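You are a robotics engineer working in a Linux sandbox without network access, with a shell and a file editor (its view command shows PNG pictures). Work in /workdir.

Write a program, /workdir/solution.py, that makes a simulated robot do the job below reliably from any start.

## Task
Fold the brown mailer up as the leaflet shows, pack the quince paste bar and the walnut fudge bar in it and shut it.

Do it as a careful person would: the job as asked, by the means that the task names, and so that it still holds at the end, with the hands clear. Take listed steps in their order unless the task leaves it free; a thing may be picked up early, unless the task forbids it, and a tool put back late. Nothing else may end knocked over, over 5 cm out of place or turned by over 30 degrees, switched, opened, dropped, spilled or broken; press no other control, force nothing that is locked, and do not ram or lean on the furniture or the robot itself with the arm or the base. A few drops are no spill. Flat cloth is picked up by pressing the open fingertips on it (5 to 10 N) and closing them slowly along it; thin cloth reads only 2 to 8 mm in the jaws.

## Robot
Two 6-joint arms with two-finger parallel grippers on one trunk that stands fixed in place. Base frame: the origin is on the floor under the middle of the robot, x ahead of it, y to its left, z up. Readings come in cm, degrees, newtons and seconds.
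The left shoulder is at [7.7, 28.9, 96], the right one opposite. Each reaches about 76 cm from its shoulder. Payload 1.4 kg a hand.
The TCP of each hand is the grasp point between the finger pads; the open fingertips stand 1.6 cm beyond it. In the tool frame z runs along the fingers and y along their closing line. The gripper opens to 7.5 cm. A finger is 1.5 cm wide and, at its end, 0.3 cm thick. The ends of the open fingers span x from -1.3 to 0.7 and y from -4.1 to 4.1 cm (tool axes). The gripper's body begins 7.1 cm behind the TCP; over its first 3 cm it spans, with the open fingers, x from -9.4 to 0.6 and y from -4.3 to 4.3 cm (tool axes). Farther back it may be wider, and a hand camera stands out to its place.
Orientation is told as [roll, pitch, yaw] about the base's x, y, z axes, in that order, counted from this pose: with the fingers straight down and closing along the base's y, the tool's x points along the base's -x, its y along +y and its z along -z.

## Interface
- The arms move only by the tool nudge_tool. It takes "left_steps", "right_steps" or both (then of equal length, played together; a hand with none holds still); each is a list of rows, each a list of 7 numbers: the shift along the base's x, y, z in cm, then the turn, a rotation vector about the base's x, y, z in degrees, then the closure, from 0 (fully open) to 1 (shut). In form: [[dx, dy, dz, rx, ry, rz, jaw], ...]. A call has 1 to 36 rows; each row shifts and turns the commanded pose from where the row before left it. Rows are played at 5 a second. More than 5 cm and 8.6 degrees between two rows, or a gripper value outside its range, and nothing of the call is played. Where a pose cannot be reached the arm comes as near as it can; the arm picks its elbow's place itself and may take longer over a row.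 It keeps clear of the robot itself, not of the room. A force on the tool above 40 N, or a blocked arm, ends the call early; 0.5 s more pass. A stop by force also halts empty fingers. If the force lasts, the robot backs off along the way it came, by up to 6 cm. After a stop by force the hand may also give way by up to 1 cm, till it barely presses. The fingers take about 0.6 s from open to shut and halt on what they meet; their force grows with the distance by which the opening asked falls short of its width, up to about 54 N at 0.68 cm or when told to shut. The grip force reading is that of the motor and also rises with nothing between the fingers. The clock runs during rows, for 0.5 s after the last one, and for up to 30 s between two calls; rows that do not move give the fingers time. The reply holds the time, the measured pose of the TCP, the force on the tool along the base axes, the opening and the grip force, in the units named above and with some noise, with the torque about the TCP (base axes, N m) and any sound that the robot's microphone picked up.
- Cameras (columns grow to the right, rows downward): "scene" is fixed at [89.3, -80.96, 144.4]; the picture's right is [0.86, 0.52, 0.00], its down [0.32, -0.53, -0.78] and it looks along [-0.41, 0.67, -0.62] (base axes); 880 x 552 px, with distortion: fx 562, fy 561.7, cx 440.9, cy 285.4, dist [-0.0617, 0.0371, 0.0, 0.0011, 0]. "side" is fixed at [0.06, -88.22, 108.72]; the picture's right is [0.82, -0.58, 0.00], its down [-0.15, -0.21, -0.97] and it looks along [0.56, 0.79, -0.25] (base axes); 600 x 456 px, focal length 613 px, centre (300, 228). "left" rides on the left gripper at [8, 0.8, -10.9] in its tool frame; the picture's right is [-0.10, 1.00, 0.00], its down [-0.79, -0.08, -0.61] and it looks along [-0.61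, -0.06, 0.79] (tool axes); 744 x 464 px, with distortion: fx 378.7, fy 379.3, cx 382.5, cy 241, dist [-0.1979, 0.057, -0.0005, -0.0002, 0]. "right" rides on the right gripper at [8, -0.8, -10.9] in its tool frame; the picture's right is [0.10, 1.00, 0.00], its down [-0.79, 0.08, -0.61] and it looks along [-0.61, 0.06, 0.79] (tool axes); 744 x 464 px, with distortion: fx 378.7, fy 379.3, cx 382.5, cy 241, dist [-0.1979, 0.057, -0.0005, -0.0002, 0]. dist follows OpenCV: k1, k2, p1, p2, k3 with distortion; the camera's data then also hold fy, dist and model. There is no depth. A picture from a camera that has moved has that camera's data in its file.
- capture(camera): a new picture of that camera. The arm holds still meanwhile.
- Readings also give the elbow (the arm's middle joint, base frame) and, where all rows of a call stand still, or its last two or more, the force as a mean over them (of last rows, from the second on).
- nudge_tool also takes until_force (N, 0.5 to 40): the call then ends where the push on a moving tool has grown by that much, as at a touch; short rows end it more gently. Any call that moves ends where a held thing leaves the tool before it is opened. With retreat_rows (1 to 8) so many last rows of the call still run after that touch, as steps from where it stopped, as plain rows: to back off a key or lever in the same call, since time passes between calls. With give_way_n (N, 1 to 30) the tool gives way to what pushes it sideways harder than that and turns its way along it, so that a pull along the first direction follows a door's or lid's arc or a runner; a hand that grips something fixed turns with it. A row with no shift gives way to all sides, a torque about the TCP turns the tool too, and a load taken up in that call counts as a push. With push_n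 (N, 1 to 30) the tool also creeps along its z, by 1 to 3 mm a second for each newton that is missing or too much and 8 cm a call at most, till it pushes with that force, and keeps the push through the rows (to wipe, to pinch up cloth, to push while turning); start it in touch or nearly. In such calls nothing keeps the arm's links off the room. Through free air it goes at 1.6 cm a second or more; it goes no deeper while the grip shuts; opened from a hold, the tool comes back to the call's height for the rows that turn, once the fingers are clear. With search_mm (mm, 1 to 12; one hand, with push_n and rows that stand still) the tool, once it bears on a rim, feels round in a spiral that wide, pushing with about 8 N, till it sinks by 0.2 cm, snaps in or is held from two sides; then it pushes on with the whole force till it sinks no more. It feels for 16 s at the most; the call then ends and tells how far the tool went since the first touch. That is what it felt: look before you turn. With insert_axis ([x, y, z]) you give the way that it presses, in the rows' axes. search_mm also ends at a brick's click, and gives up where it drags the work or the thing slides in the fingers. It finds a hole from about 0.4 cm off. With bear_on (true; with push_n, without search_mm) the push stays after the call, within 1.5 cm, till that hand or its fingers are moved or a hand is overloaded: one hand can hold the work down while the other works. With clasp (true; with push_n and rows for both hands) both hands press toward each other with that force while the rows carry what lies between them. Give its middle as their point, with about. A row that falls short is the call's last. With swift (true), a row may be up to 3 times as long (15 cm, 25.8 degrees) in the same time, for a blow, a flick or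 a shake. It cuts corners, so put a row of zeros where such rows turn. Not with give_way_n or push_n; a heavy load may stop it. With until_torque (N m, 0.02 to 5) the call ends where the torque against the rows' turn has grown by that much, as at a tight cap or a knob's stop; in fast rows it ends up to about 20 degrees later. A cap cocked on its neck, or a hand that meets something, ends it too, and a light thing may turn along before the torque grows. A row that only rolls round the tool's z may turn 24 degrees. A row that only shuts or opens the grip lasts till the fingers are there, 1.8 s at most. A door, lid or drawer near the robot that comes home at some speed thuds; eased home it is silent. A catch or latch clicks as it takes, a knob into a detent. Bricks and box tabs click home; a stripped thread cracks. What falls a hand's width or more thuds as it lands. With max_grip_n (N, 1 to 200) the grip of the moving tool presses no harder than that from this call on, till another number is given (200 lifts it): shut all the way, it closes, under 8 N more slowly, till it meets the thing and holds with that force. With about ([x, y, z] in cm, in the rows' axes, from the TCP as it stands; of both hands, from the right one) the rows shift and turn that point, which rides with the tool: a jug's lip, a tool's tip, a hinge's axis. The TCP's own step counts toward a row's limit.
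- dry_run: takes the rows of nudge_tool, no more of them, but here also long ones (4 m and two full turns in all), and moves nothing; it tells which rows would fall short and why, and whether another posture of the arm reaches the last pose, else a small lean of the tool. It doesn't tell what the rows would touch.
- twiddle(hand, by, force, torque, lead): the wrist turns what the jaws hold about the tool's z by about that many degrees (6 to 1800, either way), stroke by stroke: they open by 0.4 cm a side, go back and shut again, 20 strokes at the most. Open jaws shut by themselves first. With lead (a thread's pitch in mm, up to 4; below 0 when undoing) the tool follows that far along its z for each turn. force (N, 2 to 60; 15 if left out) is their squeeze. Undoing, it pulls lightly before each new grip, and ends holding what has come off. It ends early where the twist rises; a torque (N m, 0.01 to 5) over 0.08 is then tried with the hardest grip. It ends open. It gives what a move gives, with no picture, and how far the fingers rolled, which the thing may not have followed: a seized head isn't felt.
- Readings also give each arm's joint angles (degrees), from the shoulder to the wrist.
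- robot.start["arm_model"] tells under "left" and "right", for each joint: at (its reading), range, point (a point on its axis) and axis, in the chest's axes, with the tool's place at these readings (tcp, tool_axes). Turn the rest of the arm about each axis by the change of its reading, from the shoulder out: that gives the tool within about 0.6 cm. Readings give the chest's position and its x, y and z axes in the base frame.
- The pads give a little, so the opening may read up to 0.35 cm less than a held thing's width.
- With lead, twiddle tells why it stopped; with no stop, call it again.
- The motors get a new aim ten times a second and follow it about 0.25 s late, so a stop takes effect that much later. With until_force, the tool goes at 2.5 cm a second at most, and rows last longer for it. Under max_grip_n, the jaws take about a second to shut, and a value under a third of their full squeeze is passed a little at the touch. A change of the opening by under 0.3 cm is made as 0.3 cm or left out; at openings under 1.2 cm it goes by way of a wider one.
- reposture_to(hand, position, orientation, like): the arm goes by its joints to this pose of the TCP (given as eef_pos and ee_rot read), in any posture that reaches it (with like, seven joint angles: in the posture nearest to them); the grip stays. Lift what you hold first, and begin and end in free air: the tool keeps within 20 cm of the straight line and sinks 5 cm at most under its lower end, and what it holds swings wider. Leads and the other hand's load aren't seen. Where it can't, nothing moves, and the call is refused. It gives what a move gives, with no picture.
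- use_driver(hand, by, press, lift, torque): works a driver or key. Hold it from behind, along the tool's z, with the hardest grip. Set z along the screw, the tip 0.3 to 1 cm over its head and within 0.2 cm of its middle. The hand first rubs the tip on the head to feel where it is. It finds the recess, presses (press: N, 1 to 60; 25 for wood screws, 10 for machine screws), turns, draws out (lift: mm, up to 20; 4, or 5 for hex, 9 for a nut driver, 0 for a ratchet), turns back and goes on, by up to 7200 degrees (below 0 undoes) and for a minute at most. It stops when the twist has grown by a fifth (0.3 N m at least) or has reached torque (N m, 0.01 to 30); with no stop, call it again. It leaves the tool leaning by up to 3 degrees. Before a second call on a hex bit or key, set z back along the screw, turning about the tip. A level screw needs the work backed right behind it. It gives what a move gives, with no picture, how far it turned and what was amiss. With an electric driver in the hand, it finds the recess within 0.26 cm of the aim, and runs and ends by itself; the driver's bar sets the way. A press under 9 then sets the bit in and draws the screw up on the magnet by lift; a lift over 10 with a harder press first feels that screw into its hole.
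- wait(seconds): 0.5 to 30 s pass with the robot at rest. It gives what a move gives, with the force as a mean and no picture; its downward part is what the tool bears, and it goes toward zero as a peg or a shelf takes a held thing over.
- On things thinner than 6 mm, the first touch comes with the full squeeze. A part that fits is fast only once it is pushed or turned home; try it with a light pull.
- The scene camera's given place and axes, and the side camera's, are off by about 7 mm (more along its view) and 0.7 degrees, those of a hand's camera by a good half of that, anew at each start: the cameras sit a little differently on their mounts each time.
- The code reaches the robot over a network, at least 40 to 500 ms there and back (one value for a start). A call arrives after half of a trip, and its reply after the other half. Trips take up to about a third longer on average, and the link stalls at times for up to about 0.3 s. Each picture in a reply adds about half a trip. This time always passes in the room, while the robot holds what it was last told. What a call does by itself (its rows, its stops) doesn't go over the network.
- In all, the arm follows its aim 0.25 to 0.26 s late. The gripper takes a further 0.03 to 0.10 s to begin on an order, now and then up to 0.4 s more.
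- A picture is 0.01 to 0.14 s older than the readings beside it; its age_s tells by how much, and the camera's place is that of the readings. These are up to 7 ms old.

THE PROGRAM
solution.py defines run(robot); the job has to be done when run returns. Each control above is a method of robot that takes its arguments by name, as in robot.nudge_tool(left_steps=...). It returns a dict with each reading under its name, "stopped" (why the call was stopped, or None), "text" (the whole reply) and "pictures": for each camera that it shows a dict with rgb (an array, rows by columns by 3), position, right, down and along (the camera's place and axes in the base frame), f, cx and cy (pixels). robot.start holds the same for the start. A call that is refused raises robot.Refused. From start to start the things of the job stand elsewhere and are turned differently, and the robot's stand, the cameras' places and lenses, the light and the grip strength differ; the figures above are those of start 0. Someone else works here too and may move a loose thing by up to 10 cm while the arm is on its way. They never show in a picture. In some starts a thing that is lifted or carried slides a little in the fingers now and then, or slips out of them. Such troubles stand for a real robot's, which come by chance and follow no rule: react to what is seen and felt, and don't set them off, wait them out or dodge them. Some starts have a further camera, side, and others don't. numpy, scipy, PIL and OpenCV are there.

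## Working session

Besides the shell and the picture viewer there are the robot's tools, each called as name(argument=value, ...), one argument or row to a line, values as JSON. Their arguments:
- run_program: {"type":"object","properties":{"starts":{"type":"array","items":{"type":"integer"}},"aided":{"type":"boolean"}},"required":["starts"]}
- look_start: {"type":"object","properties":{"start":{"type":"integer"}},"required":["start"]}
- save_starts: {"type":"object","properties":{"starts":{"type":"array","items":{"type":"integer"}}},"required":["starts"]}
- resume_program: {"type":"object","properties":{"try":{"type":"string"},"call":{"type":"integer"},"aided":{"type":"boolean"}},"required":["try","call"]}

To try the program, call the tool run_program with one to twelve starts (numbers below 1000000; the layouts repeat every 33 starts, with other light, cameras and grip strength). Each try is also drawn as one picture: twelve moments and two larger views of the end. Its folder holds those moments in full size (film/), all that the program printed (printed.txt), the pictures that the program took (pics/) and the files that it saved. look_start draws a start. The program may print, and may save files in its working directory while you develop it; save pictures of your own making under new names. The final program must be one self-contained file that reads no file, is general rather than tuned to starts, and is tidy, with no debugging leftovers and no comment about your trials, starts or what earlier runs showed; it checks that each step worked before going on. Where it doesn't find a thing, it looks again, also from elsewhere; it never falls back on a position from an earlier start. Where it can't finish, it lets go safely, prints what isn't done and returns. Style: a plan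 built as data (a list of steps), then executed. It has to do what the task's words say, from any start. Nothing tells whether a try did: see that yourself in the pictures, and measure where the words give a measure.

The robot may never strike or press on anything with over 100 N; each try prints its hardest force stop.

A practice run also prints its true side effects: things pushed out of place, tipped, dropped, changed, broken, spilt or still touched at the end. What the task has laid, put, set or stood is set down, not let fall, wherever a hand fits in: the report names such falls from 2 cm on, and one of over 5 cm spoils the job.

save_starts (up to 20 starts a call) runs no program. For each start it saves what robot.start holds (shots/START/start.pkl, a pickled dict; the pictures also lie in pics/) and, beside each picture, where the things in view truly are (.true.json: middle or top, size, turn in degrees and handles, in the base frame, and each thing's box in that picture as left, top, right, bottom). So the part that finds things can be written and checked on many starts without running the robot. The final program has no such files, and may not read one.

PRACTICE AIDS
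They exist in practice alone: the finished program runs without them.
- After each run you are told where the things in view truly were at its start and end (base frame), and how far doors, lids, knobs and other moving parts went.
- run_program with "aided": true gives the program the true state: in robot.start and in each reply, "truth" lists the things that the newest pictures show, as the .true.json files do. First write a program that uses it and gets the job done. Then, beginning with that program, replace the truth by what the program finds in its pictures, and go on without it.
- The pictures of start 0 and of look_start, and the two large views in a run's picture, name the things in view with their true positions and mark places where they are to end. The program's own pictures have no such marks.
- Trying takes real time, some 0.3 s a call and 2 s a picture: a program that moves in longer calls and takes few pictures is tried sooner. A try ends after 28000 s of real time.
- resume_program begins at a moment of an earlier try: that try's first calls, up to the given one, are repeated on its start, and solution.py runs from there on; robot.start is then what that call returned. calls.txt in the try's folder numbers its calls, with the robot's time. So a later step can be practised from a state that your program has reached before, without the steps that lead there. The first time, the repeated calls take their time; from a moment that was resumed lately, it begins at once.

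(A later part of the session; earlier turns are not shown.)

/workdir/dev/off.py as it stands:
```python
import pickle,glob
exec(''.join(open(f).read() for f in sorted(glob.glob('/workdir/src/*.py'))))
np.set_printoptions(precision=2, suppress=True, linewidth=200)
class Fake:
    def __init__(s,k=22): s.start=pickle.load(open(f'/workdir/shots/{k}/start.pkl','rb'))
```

```bash
cd /workdir; cat src/50_body.py src/60_skills.py
```

```text
# ---------------------------------------------------------------- moving

LONGEST_LEAD = vec(4, 4, 2.5)


class Body:
    """The robot with what it believes: moves the hands to true poses and takes pictures."""

    def __init__(self, robot):
        self.robot = robot
        self.arms = {name: Arm(name, robot.start) for name in HANDS}
        self.belief = Belief(self.arms)
        self.sounds = []

    def read(self, reply):
        for arm in self.arms.values():
            arm.read(reply)
        self.sounds += [str(value) for key, value in reply.items() if "sound" in key or "microphone" in key]

    def wait(self, seconds):
        self.read(self.robot.wait(seconds=seconds))

    def picture(self, camera):
        return Picture(camera, self.robot.capture(camera=camera)["pictures"][camera], self.arms)

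    def reaches(self, routes, margin=2):
        for hand, route in routes.items():
            arm = self.arms[hand]
            joints = arm.posture(route[0])[0]
            for aim in route:
                joints, miss = arm.solve(aim.pose(), joints)
                if miss > 0.1 or abs(joints - arm.limits).min() < margin:
                    return False
        return True

    def travel(self, aims, pace=3.0):
        """Go straight through free air, turning the tools the way round that their wrists allow."""
        routes = {}
        for hand, aim in aims.items():
            arm = self.arms[hand]
            first, last = arm.goal, arm.posture(aim)[0]
            routes[hand] = [replace(arm.aim.toward(aim, share),
                                    axes=arm.chain(first + (last - first) * share + arm.flaws[:6])[0][:3, :3])
                            for share in (1 / 3, 2 / 3)] + [aim]
        self.move(routes, pace)

    def move(self, routes, pace=2.0, rest=0, **options):
        """Take hands through their aims in step with each other, by `pace` cm a row, and slow down at the end."""
        routes = {hand: [route] if isinstance(route, Aim) else route for hand, route in routes.items()}
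        arms = [self.arms[hand] for hand in routes]
        saved = [(arm.aim, arm.goal, arm.lead) for arm in arms]
        commands, legs = [], list(zip(*routes.values()))
        try:
            for number, leg in enumerate(legs, 1):
                count = max(rows_between(arm.aim, aim, pace) for arm, aim in zip(arms, leg))
                shares = np.arange(1, count + 1) / count
                for share in np.r_[shares[:-1], 1 - 0.25 / count, 1] if number == len(legs) else shares:
                    aims = [arm.aim.toward(aim, share) for arm, aim in zip(arms, leg)]
                    commands.append([(arm.command_for(aim), aim.jaw) for arm, aim in zip(arms, aims)])
                for arm, aim in zip(arms, leg):
                    arm.aim = aim
        except Trouble:
            for arm, state in zip(arms, saved):
                arm.aim, arm.goal, arm.lead = state
            raise
        self.play(arms, commands + commands[-1:] * rest, **options)

    def play(self, arms, commands, **options):
        """Send the hands' commands as rows, in as few calls as they fit in."""
        rows = {arm.name: [] for arm in arms}
        for command in commands:
            goals = [arm.chain(joints)[0] for arm, (joints, _) in zip(arms, command)]
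            steps = [np.r_[goal[:3, 3] - arm.command[:3, 3], turn_between(arm.command[:3, :3], goal[:3, :3])]
                     for arm, goal in zip(arms, goals)]
            parts = 1 + int(max(max(np.linalg.norm(step[:3]) / 4.9, np.linalg.norm(step[3:]) / 8.4) for step in steps))
            for arm, step, goal, (joints, jaw) in zip(arms, steps, goals, command):
                arm.command, arm.asked, arm.jaw = goal, joints, float(np.clip(jaw, 0, 1))
                rows[arm.name] += [[*(step / parts).tolist(), arm.jaw]] * parts
        for first in range(0, len(rows[arms[0].name]), 36):
            reply = self.robot.nudge_tool(**{f"{hand}_steps": own[first:first + 36] for hand, own in rows.items()},
                                          **options)
            fault = reply["stopped"] or next((f"{key}: {reply[key]}" for key in reply if "out of reach" in key), None)
            if fault:
                for arm in arms:
                    arm.asked = np.array(reply[f"{arm.name}_joint angles"])[JOINTS]
            self.read(reply)
            if fault:
                for arm in arms:
                    arm.take_as_commanded()
                raise Trouble(f"the move was cut short ({fault})")

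    def trace(self, routes, pace=0.5, rest=0):
        """Push hands from aim to aim, and after each aim make up for what they fell short of it."""
        leads = {hand: np.zeros(3) for hand in routes}
        for aims in zip(*routes.values()):
            self.move({hand: aim.moved(leads[hand], aim.force) for hand, aim in zip(routes, aims)}, pace, rest)
            for hand, aim in zip(routes, aims):
                miss = aim.point - self.arms[hand].tip(aim.at)
                leads[hand] = np.clip(leads[hand] + 0.8 * miss, -LONGEST_LEAD, LONGEST_LEAD)

    def at(self, u, v, z):
        """A point given in the mailer's axes."""
        return carry(self.belief.poses()["floor"], (u, v, z))

    def way(self, u, v, z):
        """A direction given in the mailer's axes."""
        return turn(UP * self.belief.place[2]) @ vec(u, v, z)

    def panel(self, name, angles=()):
        """A panel's pose, with some creases at other angles than they are believed to be."""
        return panel_poses(self.belief.place, [dict(angles).get(c, self.belief.angle(c)) for c in CREASES])[name]

    def local(self, point):
        return carry(np.linalg.inv(self.belief.poses()["floor"]), point)


def rows_between(first, second, pace):
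    distance = np.linalg.norm(carry(first.pose(), second.at) - second.point)
    twist = np.linalg.norm(turn_between(first.axes, second.axes))
    return int(np.ceil(max(distance / pace, twist / 7, np.linalg.norm(second.force - first.force) / 4,
                           abs(second.jaw - first.jaw) * 3, 0.1)))


def leaning(lean, toward, camera):
    """A tool that leans from upright toward one level direction, with its camera toward another."""
    upright = np.stack([unit(camera), np.cross(-UP, unit(camera)), -UP], 1)
    return turn(np.cross(UP, unit(toward)) * lean) @ upright


def bearing(degrees):
    return vec(cos(degrees), sin(degrees), 0)


def pad(axes, toward, opening=FULL_OPENING):
    """The inner corner of the fingertip that lies toward a direction, in the tool's axes."""
    return TIP + (0, np.sign(axes[:, 1] @ toward) * opening / 2, 0)


# ---------------------------------------------------------------- handling the card

TABLE_FRICTION = 0.42
AHEAD = vec(1, 0, 0)


def level(vector):
    return vector * (1, 1, 0)


def hand_toward(direction):
    return "left" if direction[1] > 0 else "right"


def homeward(body, hand, point):
    return unit(level(body.arms[hand].points[0] - point))


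def ease_off(body, shifts):
    """Take the push off hands where they have got to, and draw them away."""
    routes = {}
    for hand, shift in shifts.items():
        arm = body.arms[hand]
        here = replace(arm.aim, point=arm.tip(arm.aim.at))
        routes[hand] = [here.moved(0.1 * unit(shift)), here.moved(shift)]
    body.move(routes)


def drag(body, shift, twist, press=9):
    """Slide and turn the flat blank under two fingertips, or slide it under one where only one reaches."""
    middle, shares = body.at(0, 0, BOARD), np.linspace(0, 1, 7)
    near = hand_toward(middle)
    for spots, twist in (({hand: 8 * bearing(-90 * SIDE[hand] - twist / 2) for hand in HANDS}, twist),
                         ({near: 4 * homeward(body, near, middle)}, 0)):
        routes = {}
        for hand, spot in spots.items():
            points = np.array([middle + shift * share + turn(UP * twist * share) @ spot for share in shares])
            home = homeward(body, hand, points[3])
            tool, ways = leaning(32, home, home), unit(np.gradient(points, axis=0))
            down = Aim(points[0], tool, 1)
            routes[hand] = [down.moved(6 * UP), down.moved(0.5 * UP), down.moved(0, -press * UP)]
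            routes[hand] += [Aim(point, tool, 1, press * (TABLE_FRICTION * way - UP)) for point, way in zip(points, ways)]
        if body.reaches(routes):
            break
    body.move({hand: route[:2] for hand, route in routes.items()}, pace=3)
    body.move({hand: route[2:] for hand, route in routes.items()}, pace=1, rest=1)
    ease_off(body, {hand: 6 * UP for hand in routes})
    body.belief.state[Belief.PLACE] += shift + UP * twist


def hold_down(body, hand, point, tool, press=20):
    down = Aim(point, tool, 1)
    body.move({hand: [down.moved(-7 * tool[:, 2]), down.moved(-0.7 * tool[:, 2])]}, pace=3)
    body.move({hand: down.moved(0, -press * UP)}, pace=0.6)


def against_holder(body, hand, aims, **options):
    """Take one hand through its aims while the other holds the mailer down and takes up half the sideways push."""
    hold = body.arms[OTHER[hand]].aim
    body.move({hand: aims, OTHER[hand]: [hold.moved(0, hold.force * UP - level(aim.force) / 2) for aim in aims]},
              **options)


def spot(name, reach, along, depth=0.0):
    """A point of the flat blank: from a panel's hinge outward, along the hinge, and below the panel's middle."""
    panel = PANELS[name]
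    return panel.pivot + panel.out * reach + panel.axis * along - UP * depth


def springback(name, angle):
    """The moment with which a crease resists being folded slowly."""
    return PANELS[name].stiffness * min(angle, 0.35 * angle + 12)


def pry(body, hand, name, along, push=15, angle=34):
    """Press a finger against a flat panel's edge and raise it by friction, so that it stays a little off the table."""
    panel = PANELS[name]
    out = body.way(*panel.out)
    tool = leaning(15, out, np.cross(out, UP) * -np.sign(np.cross(out, UP)[0]))
    edge = spot(name, panel.reach, along, 0.05)
    touch = Aim(body.at(*edge), tool, 0.55, at=pad(tool, out, 0.45 * FULL_OPENING))
    body.move({hand: [touch.moved(1.2 * out + 5 * UP), touch.moved(1.2 * out + 0.7 * UP)]}, pace=3)
    route = [touch.moved(1.2 * out, -2 * UP), touch.moved(0, -2 * UP - 5 * out), touch.moved(0, -2 * UP - push * out)]
    against_holder(body, hand, route, pace=0.5)
    route = []
    for now in np.linspace(0, angle, 5):
        place = body.panel(name, {name: now})
        force = place[:3, :3] @ (-push * panel.out + UP * (1 + 2 * springback(name, now) / panel.reach))
        route.append(replace(touch, point=carry(place, edge), force=force))
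    against_holder(body, hand, route, pace=0.2, rest=10)
    here = replace(touch, point=body.arms[hand].tip(touch.at))
    against_holder(body, hand, [here.moved(0.5 * out), here.moved(2 * out)], pace=1)


def pressing(body, name, angles, point, tool, extra=0.0):
    """The aim at which a shut fingertip holds a panel, and the creases that it hangs on, at these angles."""
    place = body.panel(name, angles)
    force = springback(name, angles[name]) / ((point - PANELS[name].pivot) @ PANELS[name].out) + extra
    return Aim(carry(place, point), tool, 1, place[:3, 2] * force)


def near_side(body):
    """The sign of u on the robot's side, when the mailer lies crosswise."""
    return -np.sign(body.way(1, 0, 0)[0])


def wall_aims(body, name, angles, reach=4.6, **options):
    """The aims at which a fingertip holds the front or the back wall at these angles."""
    panel = PANELS[name]
    point = spot(name, reach, 3 * near_side(body) * panel.axis[0], 0.4)
    tool = leaning(55, body.way(*panel.out), -AHEAD)
    return [pressing(body, name, {name: angle}, point, tool, **options) for angle in angles]


def slip_under(body, hand, name, u, depth):
    """Slide a shut fingertip along the table under the raised edge of a panel."""
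    panel = PANELS[name]
    out = body.way(*panel.out)
    low = Aim(body.at(u, 0, 0.3) + out * (panel.hinge + panel.reach), leaning(55, out, -AHEAD), 1)
    body.move({hand: [low.moved(2 * out + 2 * UP), low.moved(1.5 * out, -1.5 * UP)]}, pace=1.5)
    body.trace({hand: [low.moved(-share * depth * out, -3 * out) for share in (0.3, 0.7, 1)]})


def raise_front_wall(body):
    back, u = body.way(0, 1, 0), 3 * near_side(body)
    hand = hand_toward(-back)
    hold_down(body, OTHER[hand], body.at(u, 2, BOARD), leaning(25, back, -AHEAD))
    pry(body, hand, "front wall", -u)
    body.look()
    slip_under(body, hand, "front wall", u, 1.8)
    body.trace({hand: wall_aims(body, "front wall", (25, 45, 65, 85, 100, 100))})
    body.move({hand: [aim.moved(0) for aim in wall_aims(body, "front wall", (70, 40))]})
    ease_off(body, {hand: -6 * back + 5 * UP, OTHER[hand]: 3 * back + 9 * UP})
    body.belief.guess("front wall", 55, 10)


def raise_back_wall(body):
    back, u = body.way(0, 1, 0), 3 * near_side(body)
    hand, tool = hand_toward(back), leaning(32, -back, -AHEAD)
    body.move({hand: Aim(body.at(0, 30, 8), leaning(15, back, -AHEAD), 0.55)}, pace=3)
    body.move({OTHER[hand]: [Aim(body.at(0, -8, 11), tool, 1), Aim(body.at(0, 10, 9), tool, 1)]}, pace=3)
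    hold_down(body, OTHER[hand], body.at(u, 17.5, BOARD), tool)
    pry(body, hand, "tuck flap", u)
    ease_off(body, {OTHER[hand]: 8 * UP})
    body.look()
    hold_down(body, OTHER[hand], body.at(u, -1.5, BOARD), tool)
    slip_under(body, hand, "tuck flap", u, 3)
    tool = leaning(55, back, -AHEAD)

    def around(radius, angle):
        return Aim(body.at(u, 5.65 + radius * cos(angle), radius * sin(angle)), tool, 1)

    body.move({hand: [around(19.7 - angle / 90, angle) for angle in range(10, 101, 15)]}, pace=1.2, rest=8)
    body.move({hand: [around(20, 80), around(24, 55), around(25, 30), around(17, 11)]}, pace=2.5)
    body.trace({hand: [around(9, 19)] + wall_aims(body, "back wall", (40, 55, 70, 85, 100, 100))})
    body.picture('scene')
    body.move({hand: [aim.moved(0) for aim in wall_aims(body, "back wall", (70, 40))]})
    ease_off(body, {hand: 5 * back + 1 * UP, OTHER[hand]: -3 * back + 9 * UP})
    body.belief.guess("back wall", 55, 10)


def squeeze_walls(body, angle=150):
    """Fold the front and the back wall toward each other, so far that they spring back to upright."""
    walls = {hand_toward(body.way(*PANELS[name].out)): name for name in ("front wall", "back wall")}
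    outs = {hand: body.way(*PANELS[name].out) for hand, name in walls.items()}
    firsts = {hand: wall_aims(body, name, [body.belief.angle(name)], 5.2)[0] for hand, name in walls.items()}
    body.move({hand: [aim.moved(6 * outs[hand] + 6 * UP), aim.moved(4 * outs[hand]), aim.moved(outs[hand])]
               for hand, aim in firsts.items()}, pace=2)
    routes = {}
    for hand, name in walls.items():
        routes[hand] = [aim.moved(0, level(aim.force) * 0.7) for aim in wall_aims(body, name, (70, 85), 4.9)]
        routes[hand] += wall_aims(body, name, (100, 115, 130), 4.9)
        routes[hand] += wall_aims(body, name, [141], 4.9, extra=6) + wall_aims(body, name, [angle] * 3, 4.9, extra=13)
    body.trace(routes, rest=2)
    body.wait(4)
    body.picture('scene')
    body.move({hand: [aim.moved(0, aim.force * share) for aim, share in zip(wall_aims(body, name, (120, 95, 70)), (0.6, 0.1, 0))]
               for hand, name in walls.items()}, pace=1)
    body.move({hand: body.arms[hand].aim.moved(6 * outs[hand] + 2 * UP) for hand in HANDS})
    for name in walls.values():
        body.belief.guess(name, 88, 6)


def turn_by_front_wall(body, hand, goal):
    """Pinch the standing front wall and turn the mailer as far toward a place as the wrist allows."""
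    place, wall = body.belief.place.copy(), body.panel("front wall")
    gap = np.r_[goal[:2] - place[:2], wrap(goal[2] - place[2])]
    grip, floor = carry(wall, spot("front wall", 2.6, 0)), body.panel("floor")
    upright = wall[:3, :3] @ PANELS["front wall"].out

    def stroke(side, share):
        across = side * wall[:3, 0]
        start = pose(grip, np.stack([across, np.cross(-upright, across), -upright], 1))
        places = [panel_poses(place + gap * part, [])["floor"] @ np.linalg.inv(floor) @ start
                  for part in np.linspace(0, share, 7)]
        return [Aim(there[:3, 3], there[:3, :3], 1) for there in places]

    side, share = next((side, share) for share in np.linspace(1, 0, 11) for side in (1, -1)
                       if body.reaches({hand: stroke(side, share)}, margin=8))
    route = stroke(side, share)
    start = replace(route[0], jaw=0.55)
    body.move({hand: replace(body.arms[hand].aim, point=level(body.arms[hand].aim.point) + UP * (TABLE + 12))})
    body.travel({hand: start.moved(9 * upright)})
    body.move({hand: start})
    body.move({hand: route[0]}, rest=4, max_grip_n=15)
    body.move({hand: route[1:]}, pace=1)
    end = replace(route[-1], jaw=0.6)
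    body.move({hand: [end, end]}, rest=2)
    body.move({hand: end.moved(9 * UP)})
    body.belief.state[Belief.PLACE] += gap * share


def in_box(hand, out=15, back=28, roll=0):
    """A tool that leans to its own side and toward the robot, its camera turned from the robot toward that side."""
    up = unit(vec(-np.tan(np.radians(back)), -SIDE[hand] * np.tan(np.radians(out)), 1))
    return leaning(np.degrees(np.arccos(up[2])), level(up), bearing(180 + SIDE[hand] * roll))


def fold_ear(body, hand, wall, angle=146):
    """Sweep an ear inward past square. The fingertip pushes low, so that the ear's wall is swayed little."""
    name, end = f"{hand} {wall} ear", 1 if wall == "back" else -1

    def aim(now, reach, height):
        back = np.interp(now, (30, 90), (10, 20) if wall == "back" else (20, 5))
        point = vec(SIDE[hand] * (9 + reach), end * (5.65 + height), -0.25)
        push = pressing(body, name, {name: now}, point, in_box(hand, 30, back, -72))
        return push.moved(0, push.force - UP * np.linalg.norm(push.force) * 0.6 * (now > 80))

    first = aim(body.belief.angle(name) - 25, 4.4, 2.2).moved(0)
    outside = first.moved(body.way(SIDE[hand] * 6, 0, 0))
    body.move({hand: [outside.moved(8 * UP), outside, first]}, pace=2)
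    path = [(10, 4.4, 2.2), (40, 4.3, 2.4), (70, 4, 2.8), (95, 3.7, 2.6), (115, 3.7, 2.1), (132, 3.7, 1.7)]
    body.trace({hand: [aim(*step) for step in path + [(angle, 3.7, 1.3)] * 3]}, rest=1)
    body.move({hand: [aim(115, 3.7, 1.5).moved(0, -UP), aim(90, 3.7, 1.5).moved(0), aim(65, 3.7, 1.5).moved(0)]}, pace=1)
    body.move({hand: body.arms[hand].aim.moved(body.way(SIDE[hand] * 6, 0, 4))})
    body.belief.guess(name, 85, 10)


def flap(hand, rise, curl):
    """The crease angles of a side flap whose outer wall has risen and whose inner wall has curled so far."""
    return {f"{hand} outer wall": rise, f"{hand} wall top": curl / 2, f"{hand} inner wall": curl / 2}


def astride(body, hand, lean, back=25):
    """A tool whose jaws close across a side wall, leaning outward and toward the robot."""
    front = body.way(0, -1, 0)
    return turn(np.cross(UP, body.way(SIDE[hand], 0, 0)) * lean) @ leaning(back, front, front)


def pry_flap(body, hand, push=8):
    """Press a finger against a side flap's edge and curl it up by friction."""
    name, out = f"{hand} inner wall", body.way(SIDE[hand], 0, 0)
    edge = spot(name, 5.9, 0, 0.05)

    def aim(curl, push):
        place, tool = body.panel(name, flap(hand, 0, curl)), astride(body, hand, 15 - curl / 3, 0)
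        force = place[:3, :3] @ (-push * PANELS[name].out + UP * (1 + 2 * springback(name, curl / 2) / 5.9))
        return Aim(carry(place, edge), tool, 0.55, force, pad(tool, out, 0.45 * FULL_OPENING))

    touch = aim(0, 0).moved(0)
    body.move({hand: [touch.moved(1.2 * out + 5 * UP), touch.moved(1.2 * out + 0.7 * UP)]}, pace=3)
    against_holder(body, hand, [touch.moved(1.2 * out, -2 * UP), touch.moved(0, -2 * UP - 0.8 * push * out)], pace=0.5)
    for curl, share in ((0, 0.8), (10, 1), (25, 1), (40, 0.8), (55, 0.6)):
        against_holder(body, hand, [aim(curl, push * share)], pace=0.2, rest=6 * (curl > 50))
    here = replace(body.arms[hand].aim, point=body.arms[hand].tip(touch.at))
    against_holder(body, hand, [here.moved(0.5 * out), here.moved(4.5 * out)], pace=1)


def roll_aims(body, hand, path):
    """Aims for the inner fingertip on a side flap. Where no opening is given, the outer one backs the outer wall."""
    name, out = f"{hand} inner wall", body.way(SIDE[hand], 0, 0)
    point, aims = spot(name, 4.4, 0, 0.2) - (0, 1, 0), []
    for rise, curl, lean, opening in path:
        tool = astride(body, hand, lean, np.interp(lean, (30, 55), (25, 12)))
        push = pressing(body, name, flap(hand, rise, curl), point, tool)
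        if opening is None:
            opening = (9.55 - abs(body.local(push.point)[0])) / cos(lean)
            push.force = push.force * UP - 2 * out
        aims.append(replace(push, jaw=1 - opening / FULL_OPENING, at=pad(tool, -out, opening)))
    return aims


def straighten_walls(body, hand):
    """Nudge the front and the back wall upright: leaning, they hold their ears too high for a side flap to roll over."""
    out, back = body.way(SIDE[hand], 0, 0), body.way(0, 1, 0)
    touch = Aim(body.at(SIDE[hand] * 7.5, -6.2, 3.2), in_box(hand, 30, 20, -72), 1)
    body.travel({hand: touch.moved(-3.5 * back + 8 * UP)})
    body.move({hand: [touch.moved(-3.5 * back), touch.moved(0, 2 * back)]}, pace=1.5, rest=6)
    body.move({hand: [touch.moved(-1.5 * back), touch.moved(-3 * back + 11 * UP)]}, pace=1.5)
    touch = Aim(body.at(SIDE[hand] * 7.8, 6.5, 2.8), astride(body, hand, 50, 0), 1)
    way_in = [touch.moved(10 * out + 5 * back + 10 * UP), touch.moved(8 * out + 5 * back), touch.moved(5 * back)]
    body.travel({hand: touch.moved(10 * out - 8 * back + 12 * UP)})
    body.move({hand: way_in}, pace=2.5)
    body.move({hand: touch.moved(0, -2 * back)}, pace=1, rest=6)
    body.move({hand: [touch.moved(1.5 * back), touch.moved(8 * out + 2 * back), touch.moved(12 * out + 8 * UP)]})


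def roll_flap(body, hand):
    """Roll a side flap up, over the ears and down into the box, and squeeze it till its tabs click into the floor."""
    out = body.way(SIDE[hand], 0, 0)
    if body.belief.angle(f"{hand} outer wall") < 25:
        low = Aim(body.at(SIDE[hand] * 21.5, -1, 0.4), astride(body, hand, 55, 12), 1)
        body.move({hand: [low.moved(3 * out + 2 * UP), low.moved(2 * out), low.moved(-0.8 * out)]}, pace=1.5)
        path = [(10, 28, 55, 0), (30, 40, 55, 0), (50, 50, 45, 3), (70, 62, 35, 6)]
    else:
        path = [(40, 45, 35, 6), (60, 58, 35, 6)]
        body.travel({hand: roll_aims(body, hand, path)[0].moved(2 * out + 2 * UP)})
    path += [(84, 78, 30, 6.6), (90, 95, 22, None), (90, 115, 6, None)]
    aims = roll_aims(body, hand, path + [(90, curl, 0, None) for curl in (135, 155, 170, 180)])
    body.trace({hand: aims})
    body.picture('scene')
    here = replace(aims[-1], point=body.arms[hand].tip(), at=TIP).moved(0)
    body.move({hand: replace(here, jaw=1)}, rest=5, max_grip_n=25)
    print('squeezed', body.arms[hand].opening)
    body.move({hand: replace(here, jaw=0.6)}, rest=3)
    body.move({hand: body.arms[hand].aim.moved(-9 * here.axes[:, 2])})
```

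```bash
cd /workdir; cat src/40_sight.py
```

```text
# ---------------------------------------------------------------- seeing

class Picture:
    """A picture with its camera's lens, the place that it was read at and the arms' readings."""

    def __init__(self, camera, shot, arms):
        self.camera, self.rgb = camera, shot["rgb"]
        self.reading = pose(shot["position"], squared(np.stack([shot["right"], shot["down"], shot["along"]], 1)))
        if camera in arms:
            self.reading = arms[camera].flex @ self.reading
        self.focal = vec(shot["f"], shot.get("fy", shot["f"]))
        self.centre = vec(shot["cx"], shot["cy"])
        self.dist = np.asarray(shot.get("dist", np.zeros(5)), float)
        self.hands = {name: (arm.joints, arm.reading, arm.opening) for name, arm in arms.items()}
        self.smooth = cv2.GaussianBlur(self.rgb.astype(np.float32), (0, 0), 0.8)
        self.place = self.reading

    def project(self, points, place=None):
        place = self.place if place is None else place
        seen = (points - place[:3, 3]) @ place[:3, :3]
        flat = np.clip(seen[..., :2] / np.maximum(seen[..., 2:], 0.5), -3, 3)
        x, y = flat[..., 0], flat[..., 1]
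        k1, k2, p1, p2 = self.dist[:4]
        r2 = np.minimum(x * x + y * y, 3)
        radial = 1 + k1 * r2 + k2 * r2 * r2
        return np.stack([x * radial + 2 * p1 * x * y + p2 * (r2 + 2 * x * x),
                         y * radial + p1 * (r2 + 2 * y * y) + 2 * p2 * x * y], -1) * self.focal + self.centre

    def blank_mask(self):
        return np.zeros(self.rgb.shape[:2], np.uint8)

    def tint(self, table):
        """Each pixel's warmth and greenness against the table's colour."""
        red, green, blue = np.moveaxis(np.log(self.smooth / table + 0.02), -1, 0)
        return red - blue, green - (red + blue) / 2


def sample(image, pixels, outside=0.0):
    return map_coordinates(image, [pixels[..., 1], pixels[..., 0]], order=1, cval=outside, output=np.float32)


def fill(mask, pixels):
    cv2.fillPoly(mask, [np.round(pixels * 4).astype(np.int32)], 1, shift=2)


class Belief:
    """What is known, and how well, of the arms' flaws, the scene camera, the mailer's place and its creases."""
    FLAWS = {"left": slice(0, 18), "right": slice(18, 36)}
    SCENE, PLACE, ANGLES, JITTER = slice(36, 42), slice(42, 45), slice(45, 61), slice(61, 67)
    JITTER_SPREAD = vec(0.07, 0.07, 0.07, 0.12, 0.12, 0.12)

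    def __init__(self, arms):
        self.arms = arms
        spread = np.r_[FLAW_SPREAD, FLAW_SPREAD, [0.8] * 6, [2, 2, 3], [0.2] * len(CREASES), self.JITTER_SPREAD]
        self.state, self.doubt = np.zeros(len(spread)), np.diag(spread ** 2)

    @property
    def place(self):
        return self.state[self.PLACE]

    def index(self, crease):
        return self.ANGLES.start + CREASES.index(crease)

    def angle(self, crease):
        return self.state[self.index(crease)]

    def spread(self, crease):
        return self.doubt[self.index(crease), self.index(crease)] ** 0.5

    def poses(self, state=None):
        state = self.state if state is None else state
        return panel_poses(state[self.PLACE], state[self.ANGLES])

    def reset(self, where, values, spread):
        """Forget some of the state and put a guess in its stead."""
        self.state[where] = values
        self.doubt[where, :] = self.doubt[:, where] = 0
        index = np.arange(len(self.state))[where]
        self.doubt[index, index] = np.square(spread)

    def guess(self, crease, angle, spread):
        self.reset(self.index(crease), angle, spread)

    def loosen(self, shift, yaw):
        self.doubt[self.PLACE, self.PLACE] += np.diag(vec(shift, shift, yaw) ** 2)

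    def camera_place(self, picture, state):
        if picture.camera not in HANDS:
            return picture.reading @ shifted(state[self.SCENE])
        flaws = state[self.FLAWS[picture.camera]]
        correction = self.arms[picture.camera].correction(picture.hands[picture.camera][0], flaws)
        return correction @ picture.reading @ shifted(flaws[12:]) @ shifted(state[self.JITTER])

    def camera_slope(self, picture, state):
        """How the camera shifts and turns with each number of the state."""
        slope, numbers = np.zeros((6, len(state))), np.arange(len(state))
        own = np.r_[numbers[self.FLAWS[picture.camera]], numbers[self.JITTER]] if picture.camera in HANDS \
            else numbers[self.SCENE]
        here = self.camera_place(picture, state)
        for i in own:
            there = self.camera_place(picture, state + 0.1 * (numbers == i))
            slope[:, i] = 10 * np.r_[there[:3, 3] - here[:3, 3], np.radians(turn_between(here[:3, :3], there[:3, :3]))]
        return slope

    def hands_mask(self, picture):
        mask = picture.blank_mask()
        for name, (joints, reading, opening) in picture.hands.items():
            tool = self.arms[name].correction(joints, self.state[self.FLAWS[name]]) @ reading
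            for part in hand_parts(opening)[:3 if name == picture.camera else 4]:
                shares = np.linspace(0, 1, 6)[:, None, None, None]
                points = carry(tool, (part[:, None] * shares + part * (1 - shares)).reshape(-1, 3))
                points = points[(points - picture.place[:3, 3]) @ picture.place[:3, 2] > 2]
                if len(points) > 2:
                    fill(mask, cv2.convexHull(picture.project(points).astype(np.float32)))
        return cv2.dilate(mask, np.ones((13, 13), np.uint8))

    def mailer_mask(self, picture, poses):
        mask = picture.blank_mask()
        for name, panel in PANELS.items():
            for face in (-1, 1):
                fill(mask, picture.project(carry(poses[name], panel.rim + UP * face * BOARD / 2)))
        return mask

    def card_map(self, picture):
        """How much each pixel looks like brown card (1) and unlike it (0); not a number where the hands hide it."""
        hidden = self.hands_mask(picture) > 0
        place = self.place
        grid = np.mgrid[-26:27:1.5, -26:27:1.5].reshape(2, -1).T + place[:2]
        pixels = picture.project(np.c_[grid, np.full(len(grid), TABLE)])
        pixels = pixels[sample(hidden.astype(np.uint8), pixels, 1) == 0].astype(int)
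        colours = picture.smooth[pixels[:, 1], pixels[:, 0]] + 1
        warmth = np.log(colours[:, 0] / colours[:, 2])
        grey = colours[(abs(warmth) < 0.27) & (colours.mean(1) > 60) & (colours.max(1) < 250)]
        table = np.median(grey / grey.mean(1, keepdims=True), 0) * 150 if len(grey) > 10 else vec(150, 150, 150)
        warmth, greenness = picture.tint(table)
        card = np.clip(warmth / 0.42, 0, 1) * np.clip((0.15 - abs(greenness)) / 0.06, 0, 1)
        return np.where(hidden, np.nan, card)

    def silhouette(self, picture, poses):
        """The mailer's edges that stand against the background: points, panels, pixels and outward normals."""
        points, owners, alongs, outs = [], [], [], []
        for name, panel in PANELS.items():
            axes = poses[name][:3, :3]
            for face in (-1, 1):
                rim = carry(poses[name], panel.rim + UP * face * BOARD / 2)
                out, sight = np.cross(panel.along, UP) @ axes.T, rim - picture.place[:3, 3]
                keep = ((sight * out).sum(1) * (sight @ axes[:, 2] * face) < 0) & (sight @ picture.place[:3, 2] > 3)
                points.append(rim[keep])
                owners += [name] * keep.sum()
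                alongs.append(panel.along[keep] @ axes.T)
                outs.append(out[keep] + axes[:, 2] * face)
        points, alongs, outs = np.vstack(points), np.vstack(alongs), np.vstack(outs)
        pixels = picture.project(points)
        normals = unit(picture.project(points + 0.05 * alongs) - pixels) @ [[0, 1], [-1, 0]]
        normals *= np.sign(((picture.project(points + 0.05 * outs) - pixels) * normals).sum(1, keepdims=True))
        mask = self.mailer_mask(picture, poses)
        free = sample(mask, pixels[:, None] + normals[:, None] * [[2.5], [4.5]], 1).max(1) < 0.5
        return points[free], np.array(owners)[free], pixels[free], normals[free]

    def edge_slopes(self, picture, state, poses, points, owners, normals):
        """By how many pixels each edge point moves outward with each number of the state."""
        pixels = picture.project(points)
        pull = np.stack([((picture.project(points + 0.01 * axis) - pixels) * normals).sum(1) * 100
                         for axis in np.eye(3)], 1)
        slopes = -np.c_[pull, np.cross(points - picture.place[:3, 3], pull)] @ self.camera_slope(picture, state)
        slopes[:, self.PLACE] = np.c_[pull[:, :2], np.radians(np.cross(points - poses["floor"][:3, 3], pull)[:, 2])]
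        for name in set(owners):
            own = owners == name
            for crease in hangs_on(name):
                pivot, axis = carry(poses[crease], PANELS[crease].pivot), poses[crease][:3, :3] @ PANELS[crease].axis
                slopes[own, self.index(crease)] = np.radians(np.cross(points[own] - pivot, pull[own]) @ axis)
        return slopes

    def fit(self, picture):
        """Fit the state to the mailer's outline. Gives it with its doubt, and per panel the edge points seen and met."""
        self.reset(self.JITTER, 0, self.JITTER_SPREAD)
        state, sure = self.state.copy(), np.linalg.inv(self.doubt)
        picture.place = self.camera_place(picture, state)
        card = self.card_map(picture)
        for reach in (48, 32, 20, 12, 8, 5, 4, 3):
            picture.place, poses = self.camera_place(picture, state), self.poses(state)
            points, owners, pixels, normals = self.silhouette(picture, poses)
            slopes = self.edge_slopes(picture, state, poses, points, owners, normals)
            leeway = np.minimum(reach, 3 + 3 * np.sqrt(((slopes @ self.doubt) * slopes).sum(1)))
            offsets, clear, found = find_edges(card, pixels, normals, leeway)
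            start = state.copy()
            for softness in np.geomspace(max(1, reach / 2), max(0.8, reach / 10), 6):
                misses = offsets - slopes @ (state - start)
                weights = found / (1 + (misses / softness) ** 2) / max(2, reach / 4) ** 2
                evidence = (slopes.T * weights) @ slopes
                state = start + np.linalg.solve(sure + evidence,
                                                slopes.T @ (weights * offsets) + sure @ (self.state - start))
        picture.place = self.camera_place(picture, state)
        met = found & (abs(misses) < 2)
        tally = {name: vec(clear[owners == name].sum(), met[owners == name].sum()) for name in PANELS}
        return state, np.linalg.inv(sure + evidence), tally

    def accept(self, state, doubt):
        self.state, self.doubt = state, (doubt + doubt.T) / 2
        for name, arm in self.arms.items():
            arm.flaws = state[self.FLAWS[name]].copy()

    def see_fingertips(self, picture):
        """Learn how a hand's camera sits on its mount from where it shows the two fingertips."""
        _, tool, opening = picture.hands[picture.camera]
        mount = np.arange(len(self.state))[self.FLAWS[picture.camera]][12:]
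        for side in (-1, 1):
            corner = carry(tool, (0.62, side * (opening / 2 + 0.1), 1.58))
            expected = picture.project(corner, picture.reading @ shifted(self.state[mount]))
            seen = find_fingertip(picture, expected)
            if seen is None:
                continue
            slopes = np.zeros((2, len(self.state)))
            for i, change in zip(mount, 0.1 * np.eye(6)):
                moved = picture.project(corner, picture.reading @ shifted(self.state[mount] + change))
                slopes[:, i] = 10 * (moved - expected)
            doubt = slopes @ self.doubt @ slopes.T + 2.5 ** 2 * np.eye(2)
            if (seen - expected) @ np.linalg.solve(doubt, seen - expected) < 12:
                gain = self.doubt @ slopes.T @ np.linalg.inv(doubt)
                self.accept(self.state + gain @ (seen - expected), self.doubt - gain @ slopes @ self.doubt)


def find_edges(card, pixels, normals, leeway):
    """Along each normal, the offset of the likeliest step from card to background; whether in view; whether found."""
    reach = int(leeway.max(initial=1)) + 5
    steps = np.arange(-reach, reach + 1)
    line = sample(card, pixels[:, None] + steps[:, None] * normals[:, None], np.nan)
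    drop = (line[:, :-6] + line[:, 1:-5] + line[:, 2:-4] - line[:, 4:-2] - line[:, 5:-1] - line[:, 6:]) / 3
    steps, rows = steps[3:-3], np.arange(len(pixels))
    clear = np.isfinite(drop[:, reach - 3])
    drop = np.nan_to_num(drop)
    best = np.argmax(drop * np.clip(1 - 0.4 * (steps / leeway[:, None]) ** 2, 0, 1), 1).clip(1, len(steps) - 2)
    before, peak, after = drop[rows, best - 1], drop[rows, best], drop[rows, best + 1]
    offsets = steps[best] + np.clip(0.5 * (before - after) / np.minimum(before - 2 * peak + after, -1e-3), -1, 1)
    return offsets, clear, (peak > 0.35) & (abs(offsets) <= leeway)


def find_fingertip(picture, expected):
    """The top of the dark finger near a pixel, or None."""
    x, y = (expected - 25).astype(int)
    patch = picture.smooth[y:y + 60, x:x + 51].max(2)
    dark, behind = np.percentile(patch[50:], 15), np.percentile(patch[:8], 20)
    _, labels = cv2.connectedComponents((patch < (dark + behind) / 2).astype(np.uint8))
    rows, columns = np.nonzero(labels == np.bincount(labels[-1][labels[-1] > 0], minlength=2).argmax())
    if behind < dark + 35 or not len(rows) or rows.min() == 0 or np.ptp(columns[rows <= rows.min() + 3]) > 12:
        return None
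    return vec(x + columns[rows <= rows.min() + 2].mean(), y + rows.min() - 0.5)
```

```bash
cd /workdir; cat dev/h.py; echo -----; cat dev/e10.py; echo -----; cat dev/e8.py; echo ----; cat dev/go.sh; echo ----; cat dev/clr.py; ls; ls tries 2>/dev/null | tail -5
```

```text
import pickle
np.set_printoptions(precision=2, suppress=True, linewidth=200)
SHORT={'brown mailer ':'','left ':'L','right ':'R','front ':'f','back ':'b','inner wall':'in','outer wall':'out','wall top':'top','lid wing':'wing','tuck flap':'tuck'}
class Spy:
    """wraps the robot: keeps truth, call count, and saves the body's state after each call for resumes"""
    def __init__(s,robot):
        s.robot=robot; s.start=robot.start; s.T={}; s.n=0; s.r=robot.start; s.take(robot.start); s.body=None; s.snaps={}; s.pics=[]
    def take(s,r):
        s.seen=[]
        for t in r.get('truth') or []: s.T[t['name']]=t; s.seen.append(t['name'])
        if 'time' in r and 'left_eef_pos' in r: s.r=r
    def __getattr__(s,name):
        def f(**kw):
            r=getattr(s.robot,name)(**kw); s.n+=1; s.take(r)
            extra={k:v for k,v in r.items() if not k.startswith(('left_','right_','chest','left joints','right joints')) and k not in('stopped','text','time','truth','pictures','stops so far','taken')}
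            if extra or r.get('stopped'): print('  EXTRA',s.n,extra,r.get('stopped'))
            return r
        return f
    def ang(s,*keys):
        o=[]
        for k in sorted(s.T):
            t=s.T[k]
            if 'now' in t and 'mailer' in k:
                fresh=k in s.seen
                for a,b in SHORT.items(): k=k.replace(a,b)
                if (any(q in k for q in keys) if keys else abs(t['now'])>=1.5): o.append('%s=%.0f%s'%(k,t['now'],'' if fresh else '?'))
        return ' '.join(o)
    def M(s):
        m=s.T.get('brown mailer')
        return 'M(%.1f,%.1f,%.1f y%.0f t%.0f)'%(*m['centre'],m['yaw'],m['tilt']) if m else ''
    def mark(s,tag):
        b=s.body; keep={k:v for k,v in vars(b).items() if k!='robot'}
        s.snaps[tag]=(s.n,pickle.dumps(plain(keep))); pickle.dump(s.snaps,open('snaps.pkl','wb')); print('MARK',tag,s.n,'t%.0f'%s.r['time'])
def plain(keep):
    out={}
    for k,v in keep.items():
        if k=='arms': out[k]={h:{q:(vars(w) if q=='aim' else w) for q,w in vars(a).items()} for h,a in v.items()}
        elif k=='belief': out[k]=(v.state,v.doubt)
        elif isinstance(v,(int,float,str,list,tuple,dict,set,np.ndarray,type(None))): out[k]=v
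    return out
def boot(robot,cls=None):
    s=Spy(robot); b=(cls or Body)(s); s.body=b
    if 'SNAP' in globals():
        import base64,zlib
        s.n,blob=pickle.loads(zlib.decompress(base64.b64decode(SNAP))); d=pickle.loads(blob)
        for h,a in d.pop('arms').items():
            a['aim']=Aim(**a['aim']); vars(b.arms[h]).update(a)
            if 'asked' not in a: b.arms[h].asked=a['goal']
        b.belief.state,b.belief.doubt=d.pop('belief'); vars(b).update(d)
    return s,b
def show(b,s,h,tag='',*keys):
    a=b.arms[h]; p=b.local(a.tip(a.aim.at))
    print(tag,h[0],'(%.1f,%.1f,%.2f)'%tuple(p),'e',(p-b.local(a.aim.point)).round(1),'F',(turn(-UP*b.belief.place[2])@a.force).round(0),s.M(),s.ang(*keys))
def look(b,cam):
    P=b.picture(cam)
    if cam in HANDS and b.arms[cam].opening>3: b.belief.see_fingertips(P)
    st,d,t=b.belief.fit(P); b.belief.accept(st,d); return sum(t.values())
def calibrate(b,s):
    m=s.T['brown mailer']; b.belief.reset(Belief.PLACE,[*m['centre'][:2],m['yaw']],[.5,.5,1])
    home={h:Aim(vec(30,-SIDE[h]*36,97),FINGERS_DOWN,0) for h in HANDS}
    b.move(home,pace=4); o=[look(b,'scene')]
    c=b.at(0,6,0); c=vec(np.clip(c[0],38,46),np.clip(c[1],-4,4),TABLE)
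    for dx,dy,z,lean,tw,cam in((-4,15,14,5,0,0),(-2,12,10,40,90,0),(2,14,9,30,160,-20),(0,16,15,15,90,80),(-3,13,9,35,100,70)):
        aims={}
        for h in HANDS:
            g=-SIDE[h]; aims[h]=Aim(c+vec(dx,g*dy,z),leaning(lean,bearing(g*tw),bearing(g*(180-cam))),0)
        b.move(aims,pace=3,rest=2); o+=[look(b,h) for h in HANDS]
    print('cal',' '.join('%d/%d'%(x[1],x[0]) for x in o),b.belief.place,s.M())
def sync(b,s):
    """belief <- truth, keeping the gauge offset found at calibration"""
    m=s.T['brown mailer']; b.belief.state[Belief.PLACE]=np.r_[m['centre'][:2],m['yaw']]+b.gauge
    for c in CREASES:
        t=s.T.get('brown mailer '+c.replace('wing','lid wing'))
        if t: b.belief.state[b.belief.index(c)]=t['now']
def verbose(b,s,*keys):
    """print the state after each move; look() syncs from truth"""
    b.keys=list(keys); move=b.move
    last={}
    def changed():
        o=[]
        for w in s.ang(' ' if False else '').split():
            k,v=w.rstrip('?').split('='); v=float(v)
            if abs(v-last.get(k,0))>=1.5: o.append('%s=%.0f'%(k,v)); last[k]=v
        m=s.T['brown mailer']; p=np.r_[m['centre'],m['yaw']/5,m['tilt']/5]
        if abs(p-last.get('M',0)).max()>.25: o.append(s.M()); last['M']=p
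        return ' '.join(o)
    trace=b.trace; want=[]
    def tr(routes,*a,**k):
        want[:]=[dict(zip(routes,x)) for x in zip(*routes.values())]; trace(routes,*a,**k)
    b.trace=tr
    def mv(routes,*a,**k):
        move(routes,*a,**k); o=[]; W=want.pop(0) if want else None
        for h in routes:
            A=b.arms[h]; p=b.local(A.tip(A.aim.at)); e=p-b.local((W[h] if W else A.aim).point); F=turn(-UP*b.belief.place[2])@A.force
            if np.linalg.norm(e)>1.2 or (A.aim.force.any() and A.aim.force[2]>-19) or np.linalg.norm(F)>6 and not A.aim.force.any():
                o.append('%s(%.1f %.1f %.1f)e(%.1f %.1f %.1f)F(%.0f %.0f %.0f)'%(h[0],*p,*e,*F))
        c=changed()
        if b.keys!=['quiet'] and (o or c): print(s.n,' '.join(o),c)
    def lk(*a,**k):
        b.picture('scene'); sync(b,s); print('look',s.M(),s.ang())
    b.move,b.look=mv,lk
def holder(b,o):
    b.travel({o:Aim(b.at(SIDE[o]*4,-5,13),in_box(o,10,24),1)}); hold_down(b,o,b.at(SIDE[o]*2,-0.3,BOARD),in_box(o,10,24))
def unhold(b,o):
    ease_off(b,{o:-12*in_box(o,10,24)[:,2]}); b.move({o:b.arms[o].aim.moved(b.way(SIDE[o]*14,0,0))},pace=3)
def Q(b,on=True): b.keys=['quiet'] if on else []
-----

def run(robot):
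    s,b=boot(robot); verbose(b,s); b.look(); hand='right'
    straighten_walls(b,hand); b.look(); s.mark('straight'); Q(b)
    b.travel({hand:Aim(b.at(SIDE[hand]*23,0,9),astride(b,hand,15,0),0.55)})
    pry_flap(b,hand); b.look(); s.mark('pried'); Q(b,0)
    roll_flap(b,hand); b.look(); s.mark('one')
-----

def shove(b,hand,a,z):
    R=in_box(hand,15,15); b.travel({hand:Aim(vec(*a,82),R,1)}); b.move({hand:[Aim(vec(*a,74.9),R,1),Aim(vec(*z,74.9),R,1),Aim(vec(*z,82),R,1)]},pace=1.5)
def run(robot):
    s,b=boot(robot); verbose(b,s)
    q=s.T['quince paste bar']['centre']; shove(b,'left',(q[0],15),(q[0],40)); b.look(); s.mark('A')
    raise_front_wall(b); s.mark('front')
    raise_back_wall(b); b.look(); s.mark('back')
    squeeze_walls(b); b.look(); s.mark('walls')
    b.move({'left':Aim(vec(34,28,88),in_box('left'),1)})
    turn_by_front_wall(b,'right',vec(41,0,-90)); b.look()
    turn_by_front_wall(b,'right',vec(41,0,-90)); b.look(); s.mark('B')
----
#!/bin/bash
# go.sh EXPERIMENT [RUN TAG | -] [dry starts]: build solution.py and dry-run it
cd /workdir; e=$1
if [ "$2" == "-" ]; then echo > dev/cmd.py; shift 2; else python3 dev/snap.py $2 $3 || exit; shift 3; fi
dev/mk.sh src/*.py dev/h.py dev/cmd.py dev/$e.py && python3 dev/dry.py "$@"
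----
exec(open('/workdir/dev/off.py').read())
from scipy.spatial import ConvexHull
from functools import lru_cache
def blk(xs,ys,zs): return np.array([(x,y,z) for x in xs for y in ys for z in zs],float)
@lru_cache(None)
def hulls(opening):
    parts=hand_parts(opening)+[blk((0,9.5),(-1,1),(-10,-13)),blk((6.5,10),(-2.2,2.2),(-9.5,-13.5)),blk((0,-12),(-4.5,4.5),(-17,-27))]
    pts=[]
    for p in parts:
        sh=np.linspace(0,1,5)[:,None,None,None]; pts.append((p[:,None]*sh+p*(1-sh)).reshape(-1,3))
    return [ConvexHull(p).equations for p in parts],np.unique(np.vstack(pts).round(1),axis=0)
SURF={}
for n,p in PANELS.items():
    poly=p.rim[:,:2].astype(np.float32); lo,hi=poly.min(0),poly.max(0)
    g=[(x,y,.15) for x in np.arange(lo[0],hi[0],.8) for y in np.arange(lo[1],hi[1],.8) if cv2.pointPolygonTest(poly,(float(x),float(y)),False)>0]
    SURF[n]=np.vstack([p.rim]+([np.array(g)] if g else []))
def dist(T,opening,pts):
    q=carry(np.linalg.inv(T),pts)
    return np.min([(q@e[:,:3].T+e[:,3]).max(1) for e in hulls(opening)[0]],0)
def scene(b,angles):
    P=panel_poses(b.belief.place,[angles.get(c,b.belief.angle(c)) for c in CREASES])
    return {n:carry(P[n],SURF[n]) for n in PANELS}
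def clear(aim,S,skip=(),other=None):
    T=aim.pose(); op=round(7.5*(1-aim.jaw),1); o={}
    for n,p in S.items():
        if n not in skip and p[:,2].max()>74.6: o[n]=dist(T,op,p).min()-.15
    w=carry(T,hulls(op)[1]); far=np.linalg.norm(w-aim.point,axis=1)>3+op; o['table']=w[far,2].min()-74.3
    o['robot']=np.maximum(w[:,0]-13,w[:,2]-89).min()-2
    if other is not None: o['hand']=dist(other.pose(),round(7.5*(1-other.jaw),1),w).min()-1.5
    return o
def worst(o): k=min(o,key=o.get); return k,round(float(o[k]),1)
def reach(b,h,aims):
    a=b.arms[h]; j=a.solve(Aim(vec(35,-SIDE[h]*20,85),FINGERS_DOWN,1).pose(),a.joints)[0]; m=99
    for aim in aims:
        j,miss=a.solve(aim.pose(),j)
        if miss>.1: return -1
        m=min(m,(j-a.limits[0]).min(),(a.limits[1]-j).min())
    return m
def tool3(h,out,back,roll):
    """lean outward by out, toward the robot by back; roll: camera from toward-robot (0) to outward (90)"""
    g=-SIDE[h]; d=vec(-np.tan(np.radians(back)),g*np.tan(np.radians(out)),1)
    return leaning(np.degrees(np.arccos(unit(d)[2])),level(d)+1e-9,bearing(180-g*roll))
__pycache__
dev
pics
runs
shots
solution.py
src
start0
view
```

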